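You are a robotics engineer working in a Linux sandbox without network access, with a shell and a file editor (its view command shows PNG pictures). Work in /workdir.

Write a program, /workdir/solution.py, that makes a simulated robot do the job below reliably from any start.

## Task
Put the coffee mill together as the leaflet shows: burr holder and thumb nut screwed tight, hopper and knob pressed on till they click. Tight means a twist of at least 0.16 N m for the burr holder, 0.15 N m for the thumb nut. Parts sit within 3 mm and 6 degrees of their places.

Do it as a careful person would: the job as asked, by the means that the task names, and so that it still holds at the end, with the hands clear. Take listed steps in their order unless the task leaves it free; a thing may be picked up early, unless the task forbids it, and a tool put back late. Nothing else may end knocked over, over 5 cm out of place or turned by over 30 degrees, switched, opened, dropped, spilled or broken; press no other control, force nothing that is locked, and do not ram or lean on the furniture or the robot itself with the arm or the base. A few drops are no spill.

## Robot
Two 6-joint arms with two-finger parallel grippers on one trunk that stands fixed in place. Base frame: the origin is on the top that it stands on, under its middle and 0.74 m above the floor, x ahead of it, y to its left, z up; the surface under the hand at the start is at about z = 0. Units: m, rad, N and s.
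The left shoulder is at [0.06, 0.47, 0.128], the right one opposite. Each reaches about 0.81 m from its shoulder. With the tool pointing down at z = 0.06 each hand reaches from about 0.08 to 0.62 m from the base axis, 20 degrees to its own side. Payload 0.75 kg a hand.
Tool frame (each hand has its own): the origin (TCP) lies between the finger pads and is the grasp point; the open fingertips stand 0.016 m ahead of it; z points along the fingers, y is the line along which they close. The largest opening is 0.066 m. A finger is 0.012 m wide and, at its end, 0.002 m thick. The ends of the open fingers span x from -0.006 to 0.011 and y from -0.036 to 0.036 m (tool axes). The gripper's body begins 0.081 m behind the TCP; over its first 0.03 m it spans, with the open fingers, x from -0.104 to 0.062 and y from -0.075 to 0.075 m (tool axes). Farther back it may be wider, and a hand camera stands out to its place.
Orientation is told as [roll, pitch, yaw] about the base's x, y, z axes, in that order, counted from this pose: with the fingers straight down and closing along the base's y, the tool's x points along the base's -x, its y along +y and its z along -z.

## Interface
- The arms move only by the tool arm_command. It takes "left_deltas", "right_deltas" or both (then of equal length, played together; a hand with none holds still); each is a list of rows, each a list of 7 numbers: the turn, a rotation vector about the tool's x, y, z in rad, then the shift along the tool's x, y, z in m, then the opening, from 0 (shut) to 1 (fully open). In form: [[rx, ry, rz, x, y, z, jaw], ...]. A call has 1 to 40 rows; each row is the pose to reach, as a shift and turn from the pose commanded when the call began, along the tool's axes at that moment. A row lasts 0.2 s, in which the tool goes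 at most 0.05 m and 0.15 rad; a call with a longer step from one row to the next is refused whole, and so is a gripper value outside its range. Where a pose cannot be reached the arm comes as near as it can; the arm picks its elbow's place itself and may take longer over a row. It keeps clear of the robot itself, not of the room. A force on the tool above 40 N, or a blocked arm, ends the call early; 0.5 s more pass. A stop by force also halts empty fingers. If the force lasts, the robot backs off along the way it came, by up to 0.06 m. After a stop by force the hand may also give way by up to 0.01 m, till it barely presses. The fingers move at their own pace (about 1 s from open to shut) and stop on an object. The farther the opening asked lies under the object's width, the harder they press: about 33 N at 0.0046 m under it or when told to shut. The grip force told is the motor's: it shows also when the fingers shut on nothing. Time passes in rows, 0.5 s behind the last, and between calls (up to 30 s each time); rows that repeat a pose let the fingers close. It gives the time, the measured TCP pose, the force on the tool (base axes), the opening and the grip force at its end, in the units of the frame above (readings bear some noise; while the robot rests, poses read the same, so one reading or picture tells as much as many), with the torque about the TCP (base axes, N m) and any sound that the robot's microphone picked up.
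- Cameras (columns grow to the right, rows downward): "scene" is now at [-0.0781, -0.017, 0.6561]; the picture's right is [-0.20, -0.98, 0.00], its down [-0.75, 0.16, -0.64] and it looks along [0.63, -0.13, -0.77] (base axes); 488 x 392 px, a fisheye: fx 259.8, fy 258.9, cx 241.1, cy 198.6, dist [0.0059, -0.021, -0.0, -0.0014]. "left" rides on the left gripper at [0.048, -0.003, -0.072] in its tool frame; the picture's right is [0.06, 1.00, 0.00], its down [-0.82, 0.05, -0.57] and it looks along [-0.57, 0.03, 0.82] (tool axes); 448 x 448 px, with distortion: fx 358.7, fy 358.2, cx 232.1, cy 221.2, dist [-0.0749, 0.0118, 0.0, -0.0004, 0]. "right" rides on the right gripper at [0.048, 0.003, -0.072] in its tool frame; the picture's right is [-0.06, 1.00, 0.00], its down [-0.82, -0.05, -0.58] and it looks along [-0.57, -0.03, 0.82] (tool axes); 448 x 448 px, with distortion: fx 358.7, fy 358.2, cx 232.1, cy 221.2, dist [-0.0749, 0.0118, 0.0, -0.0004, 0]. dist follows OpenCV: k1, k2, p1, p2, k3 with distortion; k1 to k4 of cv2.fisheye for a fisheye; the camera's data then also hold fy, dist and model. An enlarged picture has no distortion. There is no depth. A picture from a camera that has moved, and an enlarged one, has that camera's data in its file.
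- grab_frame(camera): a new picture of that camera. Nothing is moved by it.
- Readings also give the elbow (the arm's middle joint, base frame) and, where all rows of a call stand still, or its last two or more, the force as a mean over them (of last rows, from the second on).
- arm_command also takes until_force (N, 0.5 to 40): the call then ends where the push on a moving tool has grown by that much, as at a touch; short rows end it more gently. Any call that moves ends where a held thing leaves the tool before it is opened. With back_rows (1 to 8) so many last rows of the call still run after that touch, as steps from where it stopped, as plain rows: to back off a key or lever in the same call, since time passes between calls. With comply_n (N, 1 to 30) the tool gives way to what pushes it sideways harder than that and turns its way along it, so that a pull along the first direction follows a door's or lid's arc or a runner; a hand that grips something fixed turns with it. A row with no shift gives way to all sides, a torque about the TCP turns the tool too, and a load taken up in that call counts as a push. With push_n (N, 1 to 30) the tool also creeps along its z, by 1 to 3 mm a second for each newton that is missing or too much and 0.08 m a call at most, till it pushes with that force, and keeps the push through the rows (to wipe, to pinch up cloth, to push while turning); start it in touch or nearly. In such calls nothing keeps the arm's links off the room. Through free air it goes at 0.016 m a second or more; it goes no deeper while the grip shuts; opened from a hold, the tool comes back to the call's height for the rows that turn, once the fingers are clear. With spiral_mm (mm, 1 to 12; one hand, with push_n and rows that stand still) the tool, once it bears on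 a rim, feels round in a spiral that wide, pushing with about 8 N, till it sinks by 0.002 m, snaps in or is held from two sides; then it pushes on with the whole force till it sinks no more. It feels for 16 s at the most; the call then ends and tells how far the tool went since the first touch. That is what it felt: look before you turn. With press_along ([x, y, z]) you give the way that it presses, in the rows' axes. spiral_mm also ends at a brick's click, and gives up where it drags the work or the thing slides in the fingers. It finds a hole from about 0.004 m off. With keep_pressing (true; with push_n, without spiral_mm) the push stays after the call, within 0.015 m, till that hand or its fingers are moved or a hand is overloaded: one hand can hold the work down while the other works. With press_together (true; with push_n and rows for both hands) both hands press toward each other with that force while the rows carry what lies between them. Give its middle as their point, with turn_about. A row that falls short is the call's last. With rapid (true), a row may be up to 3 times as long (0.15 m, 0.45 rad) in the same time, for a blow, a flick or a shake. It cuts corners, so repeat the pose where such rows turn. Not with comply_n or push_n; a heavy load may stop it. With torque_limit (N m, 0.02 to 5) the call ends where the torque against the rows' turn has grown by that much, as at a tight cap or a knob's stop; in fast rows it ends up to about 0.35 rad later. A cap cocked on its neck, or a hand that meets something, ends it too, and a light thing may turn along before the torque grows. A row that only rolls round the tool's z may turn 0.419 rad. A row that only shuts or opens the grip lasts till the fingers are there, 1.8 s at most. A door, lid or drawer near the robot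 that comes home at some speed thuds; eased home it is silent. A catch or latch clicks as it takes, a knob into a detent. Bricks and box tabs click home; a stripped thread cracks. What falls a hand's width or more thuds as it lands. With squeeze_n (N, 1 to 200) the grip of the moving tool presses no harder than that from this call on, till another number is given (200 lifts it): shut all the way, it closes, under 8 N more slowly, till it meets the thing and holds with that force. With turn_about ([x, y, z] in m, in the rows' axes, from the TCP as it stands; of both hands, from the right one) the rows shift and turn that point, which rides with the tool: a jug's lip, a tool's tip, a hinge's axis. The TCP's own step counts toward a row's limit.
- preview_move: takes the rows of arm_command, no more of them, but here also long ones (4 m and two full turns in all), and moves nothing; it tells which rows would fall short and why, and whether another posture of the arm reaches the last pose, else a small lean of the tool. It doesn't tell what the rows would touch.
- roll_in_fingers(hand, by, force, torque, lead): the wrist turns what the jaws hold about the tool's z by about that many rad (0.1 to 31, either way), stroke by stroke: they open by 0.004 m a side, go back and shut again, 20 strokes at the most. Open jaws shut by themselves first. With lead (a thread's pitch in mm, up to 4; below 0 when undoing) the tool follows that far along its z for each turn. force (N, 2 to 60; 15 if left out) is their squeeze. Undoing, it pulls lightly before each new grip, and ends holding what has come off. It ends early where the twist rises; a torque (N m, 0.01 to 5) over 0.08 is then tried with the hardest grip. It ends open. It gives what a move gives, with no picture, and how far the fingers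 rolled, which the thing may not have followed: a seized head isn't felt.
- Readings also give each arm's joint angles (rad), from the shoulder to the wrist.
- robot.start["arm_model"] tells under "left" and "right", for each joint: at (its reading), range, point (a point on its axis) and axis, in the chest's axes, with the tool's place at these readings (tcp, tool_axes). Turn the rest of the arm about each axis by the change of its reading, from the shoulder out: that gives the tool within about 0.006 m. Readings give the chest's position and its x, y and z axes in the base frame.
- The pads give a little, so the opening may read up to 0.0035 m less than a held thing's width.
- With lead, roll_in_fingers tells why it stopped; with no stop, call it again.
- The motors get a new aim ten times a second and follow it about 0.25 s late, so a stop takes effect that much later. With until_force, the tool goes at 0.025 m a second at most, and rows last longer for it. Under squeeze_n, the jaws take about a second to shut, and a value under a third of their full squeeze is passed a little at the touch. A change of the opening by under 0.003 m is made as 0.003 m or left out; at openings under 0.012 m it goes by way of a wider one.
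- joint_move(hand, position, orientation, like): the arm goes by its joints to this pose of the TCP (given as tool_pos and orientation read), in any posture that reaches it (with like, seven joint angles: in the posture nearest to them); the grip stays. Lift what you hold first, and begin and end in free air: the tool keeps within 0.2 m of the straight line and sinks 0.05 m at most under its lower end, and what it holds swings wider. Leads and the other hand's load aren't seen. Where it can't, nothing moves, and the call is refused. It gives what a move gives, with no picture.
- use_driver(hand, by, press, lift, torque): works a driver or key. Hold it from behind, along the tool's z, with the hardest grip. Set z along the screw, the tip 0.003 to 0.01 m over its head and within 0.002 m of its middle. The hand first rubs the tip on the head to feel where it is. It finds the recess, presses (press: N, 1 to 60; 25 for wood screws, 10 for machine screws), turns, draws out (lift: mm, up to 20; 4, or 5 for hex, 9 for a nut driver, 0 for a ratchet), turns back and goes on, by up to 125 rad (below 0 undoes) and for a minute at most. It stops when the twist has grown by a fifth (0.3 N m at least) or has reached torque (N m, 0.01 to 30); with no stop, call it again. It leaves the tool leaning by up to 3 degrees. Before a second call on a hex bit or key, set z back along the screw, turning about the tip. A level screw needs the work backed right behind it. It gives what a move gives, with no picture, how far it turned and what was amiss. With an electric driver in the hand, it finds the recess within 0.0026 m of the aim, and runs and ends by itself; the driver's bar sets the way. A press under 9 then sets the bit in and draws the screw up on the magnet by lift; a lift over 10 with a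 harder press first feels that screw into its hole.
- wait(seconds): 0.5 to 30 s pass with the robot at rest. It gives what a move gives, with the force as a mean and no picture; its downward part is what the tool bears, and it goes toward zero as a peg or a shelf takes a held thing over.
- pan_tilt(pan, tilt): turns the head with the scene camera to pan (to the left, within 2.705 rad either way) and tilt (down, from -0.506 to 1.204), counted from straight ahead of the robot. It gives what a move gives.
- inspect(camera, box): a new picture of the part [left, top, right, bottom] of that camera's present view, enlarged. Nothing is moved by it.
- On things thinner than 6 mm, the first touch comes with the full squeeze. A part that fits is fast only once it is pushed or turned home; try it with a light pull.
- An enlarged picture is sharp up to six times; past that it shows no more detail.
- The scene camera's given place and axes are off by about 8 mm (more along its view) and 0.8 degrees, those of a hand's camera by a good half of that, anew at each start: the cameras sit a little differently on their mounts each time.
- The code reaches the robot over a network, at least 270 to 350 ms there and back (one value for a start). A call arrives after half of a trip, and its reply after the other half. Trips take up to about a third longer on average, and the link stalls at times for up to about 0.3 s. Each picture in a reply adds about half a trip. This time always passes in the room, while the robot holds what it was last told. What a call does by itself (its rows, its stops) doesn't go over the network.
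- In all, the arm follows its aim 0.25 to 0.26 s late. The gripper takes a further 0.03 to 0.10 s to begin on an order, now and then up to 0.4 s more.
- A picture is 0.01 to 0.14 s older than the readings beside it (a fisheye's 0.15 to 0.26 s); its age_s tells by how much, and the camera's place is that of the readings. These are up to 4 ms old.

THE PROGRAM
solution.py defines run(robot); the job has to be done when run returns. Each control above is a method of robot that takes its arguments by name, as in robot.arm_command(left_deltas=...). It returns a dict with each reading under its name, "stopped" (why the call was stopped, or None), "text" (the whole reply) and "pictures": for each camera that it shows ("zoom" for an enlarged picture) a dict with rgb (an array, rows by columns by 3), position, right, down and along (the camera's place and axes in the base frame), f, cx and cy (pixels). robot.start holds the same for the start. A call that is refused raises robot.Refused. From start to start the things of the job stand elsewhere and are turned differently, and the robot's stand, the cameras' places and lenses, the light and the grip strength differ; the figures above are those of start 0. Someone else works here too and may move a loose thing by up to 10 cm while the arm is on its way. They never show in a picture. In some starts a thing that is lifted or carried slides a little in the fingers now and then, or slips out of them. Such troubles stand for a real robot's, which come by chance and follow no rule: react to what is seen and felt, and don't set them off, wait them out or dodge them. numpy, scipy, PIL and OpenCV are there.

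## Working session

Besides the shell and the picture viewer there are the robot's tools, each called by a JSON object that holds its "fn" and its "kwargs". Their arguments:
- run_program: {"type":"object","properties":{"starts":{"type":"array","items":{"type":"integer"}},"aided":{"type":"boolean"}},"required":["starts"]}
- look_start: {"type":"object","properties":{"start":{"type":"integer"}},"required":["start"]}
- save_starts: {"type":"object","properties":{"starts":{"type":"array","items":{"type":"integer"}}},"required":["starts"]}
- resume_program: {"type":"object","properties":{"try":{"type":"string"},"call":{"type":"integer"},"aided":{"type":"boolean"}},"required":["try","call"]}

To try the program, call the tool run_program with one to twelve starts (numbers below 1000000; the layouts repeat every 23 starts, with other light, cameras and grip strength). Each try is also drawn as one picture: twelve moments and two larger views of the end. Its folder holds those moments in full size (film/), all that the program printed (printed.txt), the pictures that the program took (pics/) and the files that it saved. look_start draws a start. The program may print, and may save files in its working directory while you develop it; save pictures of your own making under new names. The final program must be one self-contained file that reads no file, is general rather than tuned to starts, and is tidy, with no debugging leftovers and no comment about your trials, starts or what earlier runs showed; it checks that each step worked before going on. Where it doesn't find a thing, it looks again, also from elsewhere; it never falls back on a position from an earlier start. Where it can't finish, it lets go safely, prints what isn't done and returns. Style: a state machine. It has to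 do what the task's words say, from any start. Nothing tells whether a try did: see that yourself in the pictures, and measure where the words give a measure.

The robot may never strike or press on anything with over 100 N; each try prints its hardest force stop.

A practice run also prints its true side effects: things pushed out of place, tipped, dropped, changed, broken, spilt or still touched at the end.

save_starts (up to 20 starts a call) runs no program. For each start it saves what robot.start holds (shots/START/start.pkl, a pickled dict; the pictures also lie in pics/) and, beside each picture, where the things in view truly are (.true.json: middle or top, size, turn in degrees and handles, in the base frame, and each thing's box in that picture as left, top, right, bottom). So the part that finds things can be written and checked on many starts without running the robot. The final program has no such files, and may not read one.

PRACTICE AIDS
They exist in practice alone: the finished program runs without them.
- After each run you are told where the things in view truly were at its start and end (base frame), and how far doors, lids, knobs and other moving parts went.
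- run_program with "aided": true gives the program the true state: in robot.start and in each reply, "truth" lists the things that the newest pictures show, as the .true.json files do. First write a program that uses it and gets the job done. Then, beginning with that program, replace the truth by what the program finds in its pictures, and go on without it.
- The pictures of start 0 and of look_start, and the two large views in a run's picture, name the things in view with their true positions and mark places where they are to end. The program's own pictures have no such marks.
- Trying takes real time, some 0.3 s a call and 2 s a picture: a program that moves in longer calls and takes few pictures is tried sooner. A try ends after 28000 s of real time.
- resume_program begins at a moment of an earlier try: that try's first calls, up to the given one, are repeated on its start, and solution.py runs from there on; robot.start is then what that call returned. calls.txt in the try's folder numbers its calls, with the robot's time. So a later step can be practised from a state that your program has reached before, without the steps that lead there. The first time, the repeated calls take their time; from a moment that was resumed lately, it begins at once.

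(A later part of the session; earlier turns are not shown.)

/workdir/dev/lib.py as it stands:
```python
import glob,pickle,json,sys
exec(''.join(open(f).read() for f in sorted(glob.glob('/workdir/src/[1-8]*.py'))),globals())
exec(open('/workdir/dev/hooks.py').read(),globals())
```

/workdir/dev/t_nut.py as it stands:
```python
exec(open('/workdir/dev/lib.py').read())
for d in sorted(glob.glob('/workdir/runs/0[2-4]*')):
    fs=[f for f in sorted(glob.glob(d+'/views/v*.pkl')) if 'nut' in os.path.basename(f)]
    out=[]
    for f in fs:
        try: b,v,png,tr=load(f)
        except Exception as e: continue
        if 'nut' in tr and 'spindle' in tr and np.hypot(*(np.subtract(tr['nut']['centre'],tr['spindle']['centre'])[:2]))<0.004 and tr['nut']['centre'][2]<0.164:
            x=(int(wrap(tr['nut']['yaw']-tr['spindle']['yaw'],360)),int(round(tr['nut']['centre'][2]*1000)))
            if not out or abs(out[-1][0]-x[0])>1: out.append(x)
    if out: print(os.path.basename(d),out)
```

```bash
cd /workdir && grep PROBE runs/048_start2/log.txt | cut -c1-200 | tail -130; for d in runs/040_* runs/041_* runs/042_*; do echo $d; grep -E "tighten|stroke" $d/log.txt | tail -3 | cut -c1-170; done
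```

```text
[518 1034.9] PROBE ccw rolled -70.5 T -0.025 [-0.02, -0.03] over6 -35 n-c 6 c-s 5 crank -98 tilt 2 nut 0.156 sp 0.118
[521 1038.2] PROBE ccw rolled -73.0 T -0.010 [-0.01, -0.01] over6 -35 n-c 7 c-s 4 crank -97 tilt 2 nut 0.156 sp 0.118
[524 1041.6] PROBE ccw rolled -76.0 T -0.025 [-0.03, -0.02] over6 -36 n-c 11 c-s 1 crank -97 tilt 2 nut 0.156 sp 0.118
[527 1045.0] PROBE ccw rolled -78.1 T -0.030 [-0.04, -0.02] over6 -36 n-c 12 c-s 0 crank -96 tilt 2 nut 0.156 sp 0.118
[530 1048.3] PROBE ccw rolled -81.1 T -0.020 [-0.02, -0.02] over6 -36 n-c -14 c-s -4 crank -97 tilt 2 nut 0.156 sp 0.118
[533 1051.6] PROBE ccw rolled -83.4 T 0.010 [0.0, 0.02] over6 -36 n-c -12 c-s -6 crank -97 tilt 2 nut 0.156 sp 0.118
[536 1055.0] PROBE ccw rolled -85.9 T -0.015 [0.0, -0.03] over6 -38 n-c -11 c-s -5 crank -96 tilt 2 nut 0.156 sp 0.118
[539 1058.3] PROBE ccw rolled -88.4 T -0.055 [-0.05, -0.06] over6 -41 n-c -8 c-s -5 crank -96 tilt 2 nut 0.156 sp 0.118
[542 1061.8] PROBE cw rolled -86.2 T -0.010 [0.0, -0.02] over6 -41 n-c -8 c-s -5 crank -98 tilt 1 nut 0.156 sp 0.118
[545 1065.4] PROBE cw rolled -83.4 T 0.050 [0.03, 0.07] over6 -41 n-c -8 c-s -5 crank -101 tilt 1 nut 0.156 sp 0.118
[548 1068.9] PROBE cw rolled -80.3 T 0.005 [-0.01, 0.02] over6 -40 n-c -9 c-s -5 crank -103 tilt 1 nut 0.156 sp 0.118
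[551 1072.5] PROBE cw rolled -77.7 T 0.030 [0.06, 0.0] over6 -40 n-c -9 c-s -5 crank -106 tilt 1 nut 0.156 sp 0.118
[554 1076.0] PROBE cw rolled -74.7 T 0.025 [0.03, 0.02] over6 -40 n-c -9 c-s -5 crank -109 tilt 1 nut 0.156 sp 0.118
[557 1079.4] PROBE cw rolled -72.0 T 0.010 [0.01, 0.01] over6 -39 n-c -11 c-s -4 crank -109 tilt 1 nut 0.156 sp 0.118
[560 1083.0] PROBE cw rolled -69.4 T 0.035 [0.03, 0.04] over6 -38 n-c -14 c-s -2 crank -109 tilt 1 nut 0.156 sp 0.118
[563 1086.5] PROBE cw rolled -66.3 T 0.020 [0.01, 0.03] over6 -37 n-c 13 c-s 0 crank -109 tilt 1 nut 0.156 sp 0.118
[566 1090.0] PROBE cw rolled -63.3 T -0.020 [-0.03, -0.01] over6 -36 n-c 10 c-s 2 crank -109 tilt 1 nut 0.156 sp 0.118
[569 1093.6] PROBE cw rolled -60.7 T 0.010 [0.0, 0.02] over6 -35 n-c 7 c-s 4 crank -109 tilt 1 nut 0.156 sp 0.118
[572 1097.2] PROBE cw rolled -57.7 T 0.010 [0.01, 0.01] over6 -33 n-c 4 c-s 5 crank -109 tilt 1 nut 0.156 sp 0.118
[575 1100.8] PROBE cw rolled -54.8 T 0.020 [0.03, 0.01] over6 -30 n-c 1 c-s 5 crank -109 tilt 1 nut 0.156 sp 0.118
[578 1104.3] PROBE cw rolled -52.0 T 0.045 [0.04, 0.05] over6 -28 n-c -2 c-s 6 crank -109 tilt 1 nut 0.156 sp 0.118
[581 1107.8] PROBE cw rolled -49.0 T 0.045 [0.03, 0.06] over6 -25 n-c -5 c-s 6 crank -109 tilt 1 nut 0.156 sp 0.118
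[584 1111.3] PROBE cw rolled -46.3 T 0.060 [0.07, 0.05] over6 -23 n-c -7 c-s 6 crank -109 tilt 1 nut 0.156 sp 0.118
[587 1114.9] PROBE cw rolled -43.5 T 0.050 [0.05, 0.05] over6 -20 n-c -10 c-s 6 crank -109 tilt 1 nut 0.156 sp 0.118
[590 1118.4] PROBE cw rolled -40.5 T 0.045 [0.04, 0.05] over6 -17 n-c -13 c-s 6 crank -109 tilt 1 nut 0.156 sp 0.118
[593 1121.9] PROBE cw rolled -37.8 T 0.060 [0.07, 0.05] over6 -14 n-c 14 c-s 6 crank -109 tilt 1 nut 0.156 sp 0.118
[596 1125.4] PROBE cw rolled -35.0 T 0.065 [0.07, 0.06] over6 -11 n-c 11 c-s 6 crank -109 tilt 1 nut 0.156 sp 0.118
[599 1128.9] PROBE cw rolled -32.1 T 0.065 [0.09, 0.04] over6 -9 n-c 10 c-s 5 crank -110 tilt 1 nut 0.156 sp 0.118
[602 1132.4] PROBE cw rolled -29.3 T 0.055 [0.06, 0.05] over6 -6 n-c 7 c-s 5 crank -110 tilt 1 nut 0.156 sp 0.118
[605 1135.9] PROBE cw rolled -26.3 T 0.050 [0.05, 0.05] over6 -4 n-c 4 c-s 6 crank -110 tilt 1 nut 0.156 sp 0.118
[608 1139.4] PROBE cw rolled -23.5 T 0.095 [0.12, 0.07] over6 -1 n-c 1 c-s 6 crank -110 tilt 1 nut 0.155 sp 0.118
[611 1142.9] PROBE cw rolled -20.8 T 0.075 [0.09, 0.06] over6 2 n-c -2 c-s 6 crank -110 tilt 1 nut 0.155 sp 0.118
[614 1146.5] PROBE cw rolled -17.6 T 0.065 [0.07, 0.06] over6 5 n-c -5 c-s 6 crank -110 tilt 1 nut 0.156 sp 0.118
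[617 1149.7] PROBE ccw rolled -19.8 T -0.045 [-0.04, -0.05] over6 5 n-c -5 c-s 6 crank -108 tilt 1 nut 0.155 sp 0.118
[620 1153.0] PROBE ccw rolled -22.2 T -0.010 [0.0, -0.02] over6 5 n-c -5 c-s 6 crank -105 tilt 1 nut 0.155 sp 0.118
[623 1156.3] PROBE ccw rolled -25.4 T -0.035 [-0.05, -0.02] over6 5 n-c -5 c-s 6 crank -102 tilt 1 nut 0.155 sp 0.118
[626 1159.5] PROBE ccw rolled -27.5 T -0.020 [-0.04, 0.0] over6 5 n-c -5 c-s 6 crank -100 tilt 1 nut 0.155 sp 0.118
[629 1162.9] PROBE ccw rolled -30.2 T -0.040 [-0.04, -0.04] over6 5 n-c -5 c-s 6 crank -98 tilt 1 nut 0.155 sp 0.118
[632 1166.2] PROBE ccw rolled -32.8 T -0.040 [-0.06, -0.02] over6 4 n-c -4 c-s 6 crank -96 tilt 1 nut 0.155 sp 0.118
[635 1169.5] PROBE ccw rolled -35.0 T -0.060 [-0.04, -0.08] over6 2 n-c -2 c-s 6 crank -96 tilt 1 nut 0.155 sp 0.118
[638 1172.8] PROBE ccw rolled -37.8 T -0.035 [-0.06, -0.01] over6 -1 n-c 1 c-s 6 crank -96 tilt 1 nut 0.155 sp 0.118
[641 1176.3] PROBE cw rolled -35.7 T 0.030 [0.02, 0.04] over6 -1 n-c 1 c-s 6 crank -98 tilt 0 nut 0.155 sp 0.118
[644 1179.8] PROBE cw rolled -32.6 T 0.005 [0.03, -0.02] over6 -1 n-c 1 c-s 6 crank -101 tilt 0 nut 0.155 sp 0.118
[647 1183.3] PROBE cw rolled -29.7 T 0.045 [0.06, 0.03] over6 -1 n-c 1 c-s 6 crank -104 tilt 0 nut 0.155 sp 0.118
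[650 1186.8] PROBE cw rolled -27.2 T 0.040 [0.06, 0.02] over6 0 n-c 1 c-s 5 crank -107 tilt 0 nut 0.155 sp 0.118
[653 1190.5] PROBE cw rolled -24.1 T 0.090 [0.07, 0.11] over6 1 n-c 0 c-s 5 crank -109 tilt 0 nut 0.155 sp 0.118
[656 1194.0] PROBE cw rolled -21.6 T 0.055 [0.05, 0.06] over6 3 n-c -2 c-s 5 crank -109 tilt 0 nut 0.155 sp 0.118
[659 1197.5] PROBE cw rolled -18.4 T 0.085 [0.11, 0.06] over6 6 n-c -6 c-s 6 crank -109 tilt 0 nut 0.155 sp 0.118
[662 1201.0] PROBE cw rolled -15.9 T 0.050 [0.04, 0.06] over6 8 n-c -8 c-s 6 crank -109 tilt 0 nut 0.155 sp 0.118
[665 1204.5] PROBE cw rolled -12.7 T 0.055 [0.07, 0.04] over6 11 n-c -10 c-s 5 crank -110 tilt 0 nut 0.155 sp 0.118
[668 1208.0] PROBE cw rolled -9.9 T 0.100 [0.1, 0.1] over6 14 n-c -13 c-s 5 crank -110 tilt 0 nut 0.155 sp 0.118
[671 1211.7] PROBE cw rolled -7.2 T 0.050 [0.05, 0.05] over6 16 n-c 14 c-s 6 crank -110 tilt 0 nut 0.155 sp 0.118
[674 1215.4] PROBE cw rolled -4.2 T 0.100 [0.12, 0.08] over6 19 n-c 11 c-s 6 crank -110 tilt 0 nut 0.155 sp 0.118
[677 1218.9] PROBE cw rolled -1.5 T 0.080 [0.1, 0.06] over6 21 n-c 9 c-s 6 crank -110 tilt 0 nut 0.155 sp 0.118
[680 1222.5] PROBE cw rolled 1.4 T 0.090 [0.09, 0.09] over6 24 n-c 6 c-s 6 crank -110 tilt 0 nut 0.155 sp 0.118
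[683 1226.1] PROBE cw rolled 4.3 T 0.080 [0.13, 0.03] over6 27 n-c 3 c-s 6 crank -110 tilt 0 nut 0.155 sp 0.118
[686 1229.5] PROBE cw rolled 7.2 T 0.085 [0.11, 0.06] over6 30 n-c 0 c-s 6 crank -110 tilt 0 nut 0.155 sp 0.118
[689 1233.0] PROBE cw rolled 9.9 T 0.105 [0.13, 0.08] over6 32 n-c -2 c-s 6 crank -111 tilt 0 nut 0.155 sp 0.118
[692 1236.6] PROBE cw rolled 12.8 T 0.090 [0.11, 0.07] over6 34 n-c -4 c-s 6 crank -111 tilt 0 nut 0.155 sp 0.118
[695 1240.0] PROBE cw rolled 15.5 T 0.130 [0.16, 0.1] over6 37 n-c -7 c-s 6 crank -111 tilt 0 nut 0.155 sp 0.118
[698 1243.4] PROBE ccw rolled 13.8 T -0.040 [-0.06, -0.02] over6 38 n-c -8 c-s 6 crank -109 tilt 0 nut 0.155 sp 0.118
[701 1246.7] PROBE ccw rolled 11.4 T -0.030 [-0.03, -0.03] over6 37 n-c -7 c-s 6 crank -107 tilt 0 nut 0.155 sp 0.118
[704 1250.0] PROBE ccw rolled 8.7 T -0.005 [-0.01, 0.0] over6 37 n-c -7 c-s 6 crank -104 tilt 0 nut 0.155 sp 0.118
[707 1253.4] PROBE ccw rolled 6.1 T -0.025 [-0.05, 0.0] over6 38 n-c -8 c-s 6 crank -101 tilt 0 nut 0.155 sp 0.118
[710 1256.7] PROBE ccw rolled 3.7 T -0.025 [-0.02, -0.03] over6 37 n-c -7 c-s 6 crank -99 tilt 0 nut 0.155 sp 0.118
[713 1260.0] PROBE ccw rolled 0.9 T -0.080 [-0.06, -0.1] over6 38 n-c -7 c-s 5 crank -97 tilt 0 nut 0.155 sp 0.118
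[716 1263.3] PROBE ccw rolled -1.5 T -0.115 [-0.17, -0.06] over6 35 n-c -5 c-s 6 crank -96 tilt 0 nut 0.155 sp 0.118
[719 1266.6] PROBE ccw rolled -4.1 T -0.060 [-0.07, -0.05] over6 34 n-c -3 c-s 5 crank -96 tilt 0 nut 0.155 sp 0.118
[722 1269.9] PROBE ccw rolled -6.4 T -0.100 [-0.15, -0.05] over6 32 n-c -1 c-s 5 crank -96 tilt 0 nut 0.155 sp 0.118
[725 1273.4] PROBE cw rolled -4.2 T 0.035 [0.01, 0.06] over6 32 n-c -1 c-s 5 crank -98 tilt 0 nut 0.155 sp 0.118
[728 1276.9] PROBE cw rolled -1.5 T 0.015 [0.06, -0.03] over6 31 n-c -1 c-s 6 crank -100 tilt 0 nut 0.155 sp 0.118
[731 1280.5] PROBE cw rolled 1.4 T 0.030 [0.04, 0.02] over6 31 n-c -1 c-s 6 crank -103 tilt 0 nut 0.155 sp 0.118
[734 1284.0] PROBE cw rolled 3.9 T 0.040 [0.06, 0.02] over6 32 n-c -1 c-s 5 crank -106 tilt 0 nut 0.155 sp 0.118
[737 1287.5] PROBE cw rolled 6.9 T 0.045 [0.05, 0.04] over6 32 n-c -1 c-s 5 crank -109 tilt 0 nut 0.155 sp 0.118
[740 1290.9] PROBE cw rolled 9.8 T 0.095 [0.09, 0.1] over6 33 n-c -3 c-s 6 crank -110 tilt 0 nut 0.155 sp 0.118
[743 1294.5] PROBE cw rolled 12.5 T 0.085 [0.11, 0.06] over6 35 n-c -5 c-s 6 crank -110 tilt 0 nut 0.155 sp 0.118
[746 1297.9] PROBE cw rolled 15.6 T 0.115 [0.1, 0.13] over6 38 n-c -8 c-s 6 crank -110 tilt 0 nut 0.155 sp 0.118
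[749 1301.5] PROBE cw rolled 18.2 T 0.085 [0.12, 0.05] over6 41 n-c -11 c-s 6 crank -110 tilt 0 nut 0.155 sp 0.118
[752 1305.0] PROBE cw rolled 21.4 T 0.100 [0.12, 0.08] over6 44 n-c -13 c-s 5 crank -111 tilt 0 nut 0.155 sp 0.118
[755 1308.5] PROBE cw rolled 23.6 T 0.080 [0.1, 0.06] over6 45 n-c -15 c-s 6 crank -111 tilt 0 nut 0.155 sp 0.118
[758 1312.0] PROBE cw rolled 26.9 T 0.125 [0.18, 0.07] over6 49 n-c 11 c-s 6 crank -111 tilt 0 nut 0.155 sp 0.118
[761 1315.5] PROBE cw rolled 29.7 T 0.130 [0.16, 0.1] over6 51 n-c 9 c-s 6 crank -111 tilt 0 nut 0.155 sp 0.118
[764 1319.1] PROBE cw rolled 32.3 T 0.160 [0.17, 0.15] over6 54 n-c 6 c-s 6 crank -111 tilt 0 nut 0.155 sp 0.118
[767 1322.7] PROBE cw rolled 35.6 T 0.125 [0.15, 0.1] over6 57 n-c 3 c-s 6 crank -111 tilt 0 nut 0.155 sp 0.118
[770 1326.1] PROBE cw rolled 38.3 T 0.135 [0.17, 0.1] over6 60 n-c 0 c-s 6 crank -111 tilt 0 nut 0.155 sp 0.118
[773 1329.4] PROBE ccw rolled 36.3 T -0.015 [0.0, -0.03] over6 60 n-c 0 c-s 6 crank -109 tilt 0 nut 0.155 sp 0.118
[776 1332.7] PROBE ccw rolled 34.0 T -0.025 [0.0, -0.05] over6 60 n-c 0 c-s 6 crank -107 tilt 0 nut 0.155 sp 0.118
[779 1336.0] PROBE ccw rolled 31.5 T -0.035 [-0.01, -0.06] over6 59 n-c 1 c-s 6 crank -105 tilt 0 nut 0.155 sp 0.118
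[782 1339.4] PROBE ccw rolled 28.8 T -0.025 [-0.03, -0.02] over6 60 n-c 0 c-s 6 crank -102 tilt 0 nut 0.155 sp 0.118
[785 1342.8] PROBE ccw rolled 26.1 T -0.030 [-0.05, -0.01] over6 60 n-c 0 c-s 6 crank -99 tilt 0 nut 0.155 sp 0.118
[788 1346.0] PROBE ccw rolled 23.6 T -0.015 [-0.02, -0.01] over6 59 n-c 1 c-s 6 crank -97 tilt 0 nut 0.155 sp 0.118
[791 1349.5] PROBE ccw rolled 21.3 T -0.105 [-0.13, -0.08] over6 59 n-c 1 c-s 6 crank -95 tilt 0 nut 0.155 sp 0.118
[794 1352.8] PROBE ccw rolled 18.7 T -0.105 [-0.13, -0.08] over6 57 n-c 3 c-s 6 crank -95 tilt 0 nut 0.155 sp 0.118
[797 1356.1] PROBE ccw rolled 16.0 T -0.125 [-0.18, -0.07] over6 54 n-c 6 c-s 6 crank -95 tilt 0 nut 0.155 sp 0.118
[800 1359.7] PROBE cw rolled 18.4 T 0.020 [0.0, 0.04] over6 54 n-c 6 c-s 6 crank -97 tilt 0 nut 0.155 sp 0.118
[803 1363.2] PROBE cw rolled 20.9 T 0.035 [0.02, 0.05] over6 54 n-c 6 c-s 6 crank -100 tilt 0 nut 0.155 sp 0.118
[806 1366.8] PROBE cw rolled 24.0 T 0.030 [0.05, 0.01] over6 54 n-c 6 c-s 6 crank -103 tilt 0 nut 0.155 sp 0.118
[809 1370.3] PROBE cw rolled 26.7 T 0.025 [0.0, 0.05] over6 55 n-c 6 c-s 5 crank -106 tilt 0 nut 0.155 sp 0.118
[812 1373.8] PROBE cw rolled 29.6 T 0.020 [0.03, 0.01] over6 55 n-c 6 c-s 5 crank -109 tilt 0 nut 0.155 sp 0.118
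[815 1377.3] PROBE cw rolled 32.2 T 0.095 [0.11, 0.08] over6 55 n-c 6 c-s 5 crank -111 tilt 0 nut 0.155 sp 0.118
[818 1380.8] PROBE cw rolled 35.1 T 0.120 [0.14, 0.1] over6 57 n-c 3 c-s 6 crank -111 tilt 0 nut 0.155 sp 0.118
[821 1384.4] PROBE cw rolled 38.2 T 0.135 [0.19, 0.08] over6 60 n-c 0 c-s 6 crank -111 tilt 0 nut 0.155 sp 0.118
[824 1387.9] PROBE cw rolled 40.9 T 0.155 [0.19, 0.12] over6 62 n-c -1 c-s 5 crank -112 tilt 0 nut 0.155 sp 0.118
[827 1391.4] PROBE cw rolled 43.3 T 0.155 [0.17, 0.14] over6 63 n-c -3 c-s 6 crank -112 tilt 0 nut 0.155 sp 0.118
[830 1394.8] PROBE cw rolled 46.3 T 0.150 [0.18, 0.12] over6 66 n-c -6 c-s 6 crank -112 tilt 0 nut 0.155 sp 0.118
[833 1398.3] PROBE cw rolled 49.4 T 0.140 [0.2, 0.08] over6 69 n-c -9 c-s 6 crank -112 tilt 0 nut 0.155 sp 0.118
[836 1401.8] PROBE cw rolled 52.1 T 0.105 [0.15, 0.06] over6 72 n-c -12 c-s 6 crank -112 tilt 0 nut 0.155 sp 0.118
[839 1405.3] PROBE cw rolled 54.8 T 0.160 [0.19, 0.13] over6 75 n-c -15 c-s 6 crank -112 tilt 0 nut 0.155 sp 0.118
[842 1408.8] PROBE cw rolled 57.9 T 0.115 [0.16, 0.07] over6 78 n-c 12 c-s 6 crank -112 tilt 0 nut 0.155 sp 0.118
[845 1412.3] PROBE cw rolled 60.5 T 0.165 [0.22, 0.11] over6 80 n-c 10 c-s 6 crank -112 tilt 0 nut 0.155 sp 0.118
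[848 1415.9] PROBE cw rolled 63.3 T 0.145 [0.2, 0.09] over6 83 n-c 7 c-s 6 crank -112 tilt 0 nut 0.155 sp 0.118
[851 1419.4] PROBE cw rolled 66.7 T 0.145 [0.19, 0.1] over6 86 n-c 4 c-s 6 crank -112 tilt 0 nut 0.155 sp 0.118
[854 1423.0] PROBE cw rolled 69.3 T 0.155 [0.18, 0.13] over6 88 n-c 1 c-s 7 crank -112 tilt 0 nut 0.155 sp 0.118
[857 1426.6] PROBE cw rolled 71.9 T 0.295 [0.33, 0.26] over6 90 n-c 0 c-s 6 crank -113 tilt 0 nut 0.155 sp 0.118
[860 1430.1] PROBE cw rolled 74.2 T 0.330 [0.33, 0.33] over6 90 n-c -1 c-s 7 crank -113 tilt 0 nut 0.155 sp 0.118
[863 1433.6] PROBE cw rolled 77.2 T 0.355 [0.36, 0.35] over6 90 n-c 0 c-s 6 crank -114 tilt 0 nut 0.155 sp 0.118
[866 1437.1] PROBE cw rolled 79.8 T 0.330 [0.33, 0.33] over6 90 n-c 0 c-s 6 crank -114 tilt 0 nut 0.155 sp 0.118
[869 1440.6] PROBE cw rolled 83.2 T 0.310 [0.33, 0.29] over6 90 n-c 0 c-s 6 crank -114 tilt 0 nut 0.155 sp 0.118
[872 1444.1] PROBE cw rolled 86.7 T 0.110 [0.07, 0.15] over6 90 n-c 0 c-s 6 crank -113 tilt 0 nut 0.155 sp 0.118
[875 1447.7] PROBE cw rolled 88.7 T 0.280 [0.32, 0.24] over6 90 n-c 0 c-s 6 crank -113 tilt 0 nut 0.155 sp 0.118
[878 1451.2] PROBE cw rolled 92.1 T 0.155 [0.15, 0.16] over6 90 n-c 0 c-s 6 crank -113 tilt 0 nut 0.155 sp 0.118
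[881 1454.6] PROBE cw rolled 94.5 T 0.260 [0.24, 0.28] over6 90 n-c 0 c-s 6 crank -113 tilt 1 nut 0.155 sp 0.118
[884 1458.1] PROBE cw rolled 97.2 T 0.245 [0.26, 0.23] over6 90 n-c 0 c-s 6 crank -113 tilt 1 nut 0.155 sp 0.118
[887 1461.6] PROBE cw rolled 100.2 T 0.205 [0.21, 0.2] over6 90 n-c 0 c-s 6 crank -112 tilt 1 nut 0.155 sp 0.118
[890 1465.1] PROBE cw rolled 102.5 T 0.415 [0.44, 0.39] over6 90 n-c 0 c-s 6 crank -113 tilt 1 nut 0.156 sp 0.118
[893 1468.7] PROBE cw rolled 106.2 T 0.215 [0.21, 0.22] over6 90 n-c 0 c-s 6 crank -113 tilt 1 nut 0.155 sp 0.118
[896 1472.2] PROBE cw rolled 109.0 T 0.150 [0.17, 0.13] over6 90 n-c -1 c-s 7 crank -110 tilt 1 nut 0.156 sp 0.118
[899 1475.7] PROBE cw rolled 112.6 T 0.070 [0.07, 0.07] over6 90 n-c 0 c-s 6 crank -109 tilt 2 nut 0.156 sp 0.118
[902 1479.3] PROBE cw rolled 114.1 T 0.320 [0.35, 0.29] over6 91 n-c -1 c-s 6 crank -109 tilt 2 nut 0.156 sp 0.118
[905 1483.0] PROBE cw rolled 117.8 T 0.180 [0.24, 0.12] over6 90 n-c 0 c-s 6 crank -109 tilt 2 nut 0.156 sp 0.119
runs/040_start110
[496 1064.8] tighten False 0.578 F [0.5, 0.6, -0.6] T [-0.04, 0.02, 0.18]
[507 1081.9] stroke True -0.41 0.08 F [-0.1, 1.8, 0.1] T [-0.08, -0.02, 0.0]
[510 1092.8] tighten True 0.384 F [-0.4, 3.2, -0.5] T [-0.12, -0.04, 0.06]
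runs/040_start111
runs/040_start112
[564 1163.5] tighten False 0.584 F [-0.1, 2.5, 0.0] T [0.0, 0.1, 0.22]
[575 1181.1] stroke True -0.74 0.16 F [-0.9, 3.0, 0.0] T [-0.16, -0.06, 0.01]
[578 1189.0] tighten True 0.218 F [-0.6, 3.6, 0.4] T [-0.09, -0.04, -0.01]
runs/040_start113
[531 1070.7] stroke False 0.42 5.59 F [0.5, 2.2, 0.2] T [-0.14, 0.03, 0.15]
[544 1098.5] stroke True 0.0 0.82 F [-0.7, 2.7, 0.2] T [-0.1, -0.08, -0.01]
[547 1109.2] tighten True 0.55 F [-0.6, 2.5, 0.0] T [-0.06, -0.07, -0.01]
runs/040_start114
[514 1091.3] tighten False 0.578 F [0.3, 3.4, 4.1] T [-0.08, -0.03, 0.24]
[525 1107.9] stroke True -0.39 0.04 F [0.5, -0.4, -0.1] T [0.11, -0.01, 0.03]
[528 1112.9] tighten True 0.072 F [0.6, 0.1, 0.0] T [0.12, -0.03, 0.02]
runs/040_start115
[563 1296.9] tighten False 0.583 F [1.3, -3.6, 2.7] T [0.07, 0.09, 0.15]
[575 1316.6] stroke True -0.29 0.25 F [-0.6, 3.7, -0.7] T [-0.15, -0.06, 0.01]
[578 1321.4] tighten True 0.038 F [-0.5, 1.1, -1.0] T [-0.12, -0.1, 0.03]
runs/040_start116
[528 1113.1] tighten False 0.583 F [-1.0, 0.3, 0.9] T [-0.18, -0.04, 0.24]
[540 1132.1] stroke True -0.64 0.04 F [-0.2, -2.8, -3.2] T [-0.05, 0.03, 0.0]
[543 1137.5] tighten True 0.076 F [0.7, 2.3, 2.0] T [-0.15, 0.04, 0.05]
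runs/040_start117
[548 1188.9] stroke False -0.02 5.58 F [0.3, 1.0, 1.4] T [-0.04, -0.08, 0.11]
[561 1212.1] stroke True -0.44 0.33 F [0.1, -2.2, 0.1] T [0.01, -0.03, 0.0]
[564 1223.0] tighten True 0.566 F [-1.3, 2.6, -0.4] T [-0.07, -0.04, 0.05]
runs/040_start118
[486 1036.2] stroke False -0.06 5.58 F [2.0, -3.9, 6.0] T [0.18, 0.14, 0.14]
[499 1063.2] stroke True -0.33 0.48 F [-0.1, -4.4, 2.0] T [0.12, -0.01, 0.0]
[502 1073.7] tighten True 0.375 F [0.5, -3.2, 1.4] T [0.09, -0.01, 0.09]
runs/040_start119
[488 1031.6] stroke False 0.05 5.58 F [-0.1, 1.6, 0.5] T [-0.09, -0.01, 0.09]
[499 1055.5] stroke True -0.44 0.4 F [-0.6, 1.7, -0.6] T [-0.05, -0.01, -0.01]
[502 1066.1] tighten True 0.546 F [-0.9, 1.5, 0.3] T [-0.07, -0.05, 0.03]
runs/040_start120
[547 1181.9] stroke False 0.07 5.59 F [0.7, 1.1, -0.5] T [-0.18, -0.08, 0.18]
[559 1206.5] stroke True -0.34 0.71 F [0.0, 2.6, -0.3] T [-0.12, -0.03, -0.01]
[562 1211.3] tighten True 0.042 F [-1.0, 4.2, -0.1] T [-0.11, -0.06, 0.02]
runs/040_start121
[514 1093.1] tighten False 0.584 F [-2.3, -3.3, -0.3] T [0.06, -0.03, 0.21]
[524 1108.7] stroke True -0.53 0.11 F [-1.1, -4.1, -1.0] T [0.08, 0.01, 0.01]
[527 1114.0] tighten True 0.059 F [0.0, -4.5, -0.6] T [0.14, -0.01, 0.04]
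runs/041_start111
[548 1142.1] tighten False 0.58 F [1.5, 0.0, -0.5] T [-0.02, 0.1, 0.22]
[560 1164.3] stroke True -0.98 0.27 F [-1.2, 2.8, 0.7] T [-0.11, -0.09, 0.0]
[563 1169.5] tighten True 0.067 F [-1.4, 3.2, -2.1] T [-0.14, -0.07, 0.05]
runs/041_start122
[546 1184.8] tighten False 0.579 F [1.2, -3.8, 3.3] T [0.13, 0.13, 0.27]
[556 1199.8] stroke True -0.38 0.04 F [-0.1, 2.4, -0.4] T [-0.1, -0.02, 0.01]
[559 1209.3] tighten True 0.319 F [-1.4, 4.4, 0.0] T [-0.08, -0.07, 0.06]
runs/041_start123
[495 1140.6] stroke False -0.28 5.58 F [0.6, -1.1, 1.8] T [0.03, 0.03, 0.1]
[508 1166.6] stroke True -0.75 0.27 F [-0.8, 2.3, -0.2] T [-0.12, -0.05, -0.01]
[511 1177.7] tighten True 0.562 F [-0.7, 2.5, 0.5] T [-0.09, -0.08, 0.01]
runs/041_start124
[624 1277.1] tighten False 0.583 F [0.7, 0.9, -0.9] T [-0.09, -0.07, 0.22]
[636 1295.9] stroke True -0.44 0.21 F [-1.2, 3.7, 0.2] T [-0.16, -0.07, 0.04]
[639 1301.9] tighten True 0.098 F [-1.4, 4.4, 0.4] T [-0.16, -0.05, 0.05]
runs/041_start125
[510 1123.4] tighten False 0.585 F [1.8, -5.3, 4.0] T [0.07, 0.01, 0.24]
[522 1143.0] stroke True -0.35 0.22 F [0.3, 2.2, 0.3] T [-0.04, -0.04, 0.06]
[525 1148.9] tighten True 0.072 F [-1.2, 2.4, -0.1] T [-0.07, -0.08, 0.01]
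runs/041_start126
[524 1137.7] tighten False 0.578 F [-0.6, -2.7, 3.0] T [0.09, 0.09, 0.24]
[536 1156.6] stroke True -0.47 0.04 F [0.5, -2.6, 0.7] T [0.11, -0.04, -0.04]
[539 1167.8] tighten True 0.424 F [-0.2, -2.1, -0.3] T [0.01, -0.02, 0.06]
runs/041_start127
[537 1124.8] stroke False 0.29 5.57 F [1.4, 0.6, 0.6] T [0.19, 0.04, 0.12]
[550 1151.6] stroke True -0.18 0.35 F [-0.8, 5.7, 0.1] T [-0.14, -0.09, 0.02]
[553 1162.6] tighten True 0.559 F [-1.3, 3.6, -1.3] T [-0.17, -0.05, 0.05]
runs/041_start128
[521 1107.6] stroke False -0.05 5.61 F [0.6, 1.0, 0.0] T [-0.04, 0.07, 0.09]
[534 1136.3] stroke True -0.32 0.84 F [-0.1, 3.9, 0.8] T [-0.04, -0.06, 0.06]
[537 1141.4] tighten True 0.057 F [-0.7, 3.1, -0.1] T [0.01, -0.04, 0.06]
runs/041_start129
[630 1560.3] stroke False 0.19 5.6 F [0.4, 0.4, 0.4] T [0.05, -0.05, 0.17]
[641 1582.0] stroke True -0.19 0.25 F [0.1, 4.3, -1.3] T [-0.21, -0.08, -0.05]
[643 1592.8] tighten True 0.581 F [1.5, -4.5, 0.8] T [0.16, 0.12, 0.28]
runs/041_start130
[471 1034.6] stroke False -0.08 5.59 F [-1.3, 4.4, 0.7] T [-0.19, -0.05, 0.13]
[482 1058.2] stroke True -0.46 0.47 F [-0.2, 1.1, -0.7] T [-0.07, -0.01, 0.0]
[485 1069.2] tighten True 0.441 F [-1.7, 1.2, -0.1] T [-0.03, -0.06, 0.02]
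runs/041_start131
[499 1091.7] tighten False 0.58 F [0.2, 3.9, -0.4] T [-0.07, 0.05, 0.17]
[510 1112.3] stroke True -0.56 0.29 F [0.0, 2.6, -0.8] T [-0.11, -0.07, 0.02]
[513 1118.4] tighten True 0.111 F [-1.3, 1.7, -0.7] T [-0.07, -0.11, 0.02]
runs/041_start132
[509 1035.7] tighten False 0.582 F [0.7, -4.7, 5.0] T [0.12, 0.07, 0.22]
[521 1055.5] stroke True -0.26 0.32 F [1.7, -1.2, -0.1] T [0.01, -0.05, -0.03]
[524 1060.7] tighten True 0.08 F [0.7, -1.7, -0.7] T [0.03, -0.05, 0.03]
runs/042_start2
[108  252.3] stroke False 1.44 5.64 F [-0.1, -1.0, 11.2] T [-0.08, 0.01, 0.03]
[119  279.7] stroke True 0.58 3.69 F [0.0, -1.6, -0.2] T [-0.13, -0.04, 0.0]
[122  284.8] tighten True 0.048 F [-1.5, 3.4, -0.5] T [-0.13, -0.07, -0.04]
runs/042_start3
[113  247.0] stroke False 1.38 5.64 F [-1.1, -0.5, 9.5] T [-0.02, -0.08, 0.01]
[127  281.6] stroke True 0.53 4.26 F [-0.5, -0.6, 0.4] T [-0.07, -0.03, -0.01]
[130  286.1] tighten True 0.015 F [-0.1, 2.4, -0.2] T [-0.08, -0.02, 0.0]
runs/042_start4
[149  310.4] stroke False 1.23 4.49 F [0.9, -0.9, 9.7] T [-0.23, 0.14, 0.04]
[162  351.0] stroke True 0.65 5.45 F [0.1, -0.9, 1.0] T [-0.08, -0.07, -0.03]
[165  355.8] tighten True 0.039 F [-0.8, 2.6, -0.1] T [-0.14, -0.05, 0.02]
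runs/042_start5
[132  292.0] stroke False 1.38 5.67 F [1.1, -0.9, 7.8] T [-0.21, 0.11, 0.06]
[144  321.9] stroke True 0.56 3.81 F [-1.8, 3.9, 0.2] T [-0.09, -0.04, 0.0]
[147  327.2] tighten True 0.052 F [0.1, 2.7, 0.7] T [-0.11, -0.06, -0.01]
runs/042_start8
[138  318.9] stroke False 1.45 5.59 F [-1.3, 1.9, 7.9] T [-0.08, -0.11, 0.05]
[152  356.8] stroke True 0.62 4.8 F [-0.1, -1.2, 0.6] T [-0.07, -0.06, 0.0]
[155  361.4] tighten True 0.027 F [0.2, -0.3, -0.5] T [-0.1, -0.05, 0.01]
runs/042_start9
[153  351.6] stroke False 1.51 5.6 F [1.8, 2.5, 10.9] T [0.02, 0.0, 0.03]
[167  386.8] stroke True 0.58 3.79 F [0.5, 0.7, 0.2] T [0.09, 0.02, 0.03]
[170  397.9] tighten True 0.442 F [-1.2, -3.3, 0.7] T [0.16, -0.02, -0.03]
```

```bash
cd /workdir && python3 dev/t_nut.py 2>&1 | tail -50; ls runs/044_start141; tail -30 runs/044_start141/printed.txt
```

```text
028_start0 [(-26, 161), (23, 161), (69, 161), (112, 160), (156, 158), (-159, 157), (-119, 156), (-71, 155), (-114, 156)]
028_start13 [(60, 162), (108, 161), (149, 160), (-166, 159), (-125, 158), (-81, 157), (-35, 156), (11, 156), (4, 156), (-25, 156)]
028_start2 [(58, 162), (103, 161), (150, 160), (-170, 159), (-126, 158), (-83, 157), (-36, 156), (9, 155), (-24, 155)]
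029_start23 [(-15, 162), (31, 161), (78, 160), (121, 159), (166, 158), (-152, 157), (-107, 156), (-57, 156), (-85, 155)]
029_start24 [(-57, 161), (-7, 161), (38, 160), (79, 159), (121, 158), (161, 157), (-153, 156), (-104, 155), (-132, 155), (-144, 155)]
029_start25 [(80, 161), (126, 161), (177, 160), (-138, 159), (-72, 158), (-26, 157), (16, 156), (64, 155), (-16, 156)]
029_start26 [(57, 163), (102, 161), (151, 160), (-168, 159), (-119, 158), (-80, 157), (-35, 156), (9, 156), (-23, 155)]
029_start28 [(70, 163), (67, 162), (115, 161), (164, 160), (-154, 159), (-108, 158), (-66, 157), (-20, 156), (26, 156), (-10, 156), (-25, 156)]
029_start30 [(-5, 162), (47, 161), (97, 160), (142, 159), (-179, 158), (-136, 157), (-91, 156), (-35, 156), (-84, 155), (-97, 155)]
029_start32 [(6, 163), (57, 161), (109, 160), (151, 159), (-162, 158), (-121, 157), (-76, 156), (-26, 155), (-84, 156)]
029_start33 [(-32, 162), (18, 161), (61, 160), (119, 159), (158, 158), (-159, 157), (-115, 156), (-70, 155), (-115, 155)]
029_start34 [(-44, 161), (0, 161), (49, 160), (107, 159), (109, 159)]
029_start45 [(26, 162)]
030_start26 [(127, 161), (176, 161), (-138, 160), (-95, 159), (-51, 158), (-3, 157), (44, 156), (89, 156), (44, 155), (35, 156)]
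030_start27 [(58, 162), (106, 161), (154, 160), (-161, 159), (-120, 158), (-78, 157), (-31, 156), (15, 155), (-24, 156)]
030_start29 [(-144, 161), (-91, 160), (-42, 160), (4, 159), (49, 158), (96, 157), (143, 156), (-169, 156), (132, 155), (126, 155)]
030_start31 [(-43, 162), (3, 161), (51, 160), (91, 159), (134, 158), (178, 157), (-135, 156), (-87, 155), (-114, 156)]
030_start34 [(63, 162), (110, 161), (160, 160), (-154, 159), (-107, 158), (-61, 157), (-13, 156), (33, 156), (-24, 156)]
030_start35 [(39, 163), (88, 161), (137, 160), (-174, 159), (-124, 158), (-81, 157), (-33, 156), (12, 155), (-51, 156)]
030_start36 [(58, 162), (108, 161), (159, 160), (-157, 159), (-114, 158), (-68, 157), (-20, 156), (31, 155), (-24, 155)]
030_start37 [(-79, 162), (-32, 161), (16, 160), (60, 159), (103, 158), (147, 157), (-171, 156), (-115, 156), (-158, 155), (-175, 155)]
030_start38 [(-74, 162), (-27, 161), (20, 160), (64, 159), (108, 158), (150, 157), (-166, 156), (-117, 156), (-144, 156)]
030_start39 [(63, 162), (112, 161), (155, 160), (-160, 159), (-120, 158), (-70, 157), (-22, 156), (27, 156), (-7, 155), (-24, 155)]
030_start40 [(74, 162), (124, 161), (173, 160), (-142, 159), (-98, 158), (-54, 157), (-8, 156), (39, 156), (6, 156)]
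030_start45 [(-103, 161), (-54, 161), (-5, 160), (40, 159), (84, 158), (126, 157), (171, 156), (-139, 156), (-174, 156)]
037_start10 [(-42, 162), (5, 161), (54, 160), (99, 159), (146, 158), (-170, 157), (-124, 156), (-78, 156), (-114, 156)]
037_start11 [(60, 162), (111, 161), (160, 160), (-154, 159), (-108, 158), (-63, 157), (-19, 156), (29, 156), (-24, 156)]
037_start12 [(140, 162), (-175, 161), (-127, 160), (-85, 159), (-39, 158), (7, 157), (55, 156), (104, 156), (66, 156)]
037_start7 [(-41, 162), (6, 161), (52, 160), (95, 159), (140, 158), (-177, 157), (-131, 156), (-86, 156), (-115, 155)]
043_start2 [(68, 162), (117, 161), (159, 160), (-158, 159), (-117, 158), (-72, 157), (-28, 156), (19, 156), (-25, 156)]
045_start2 [(-24, 156)]
046_start2 [(-24, 156)]
047_start2 [(125, 162), (165, 161), (-157, 161), (-120, 161), (-82, 160), (-43, 159), (-4, 159)]
048_start2 [(66, 161), (117, 161), (158, 160), (-160, 159), (-119, 158), (-75, 157), (-28, 156), (-176, 156)]
calls.txt
film
film.png
pics
printed.txt
solution.py
The mill is put together.
```

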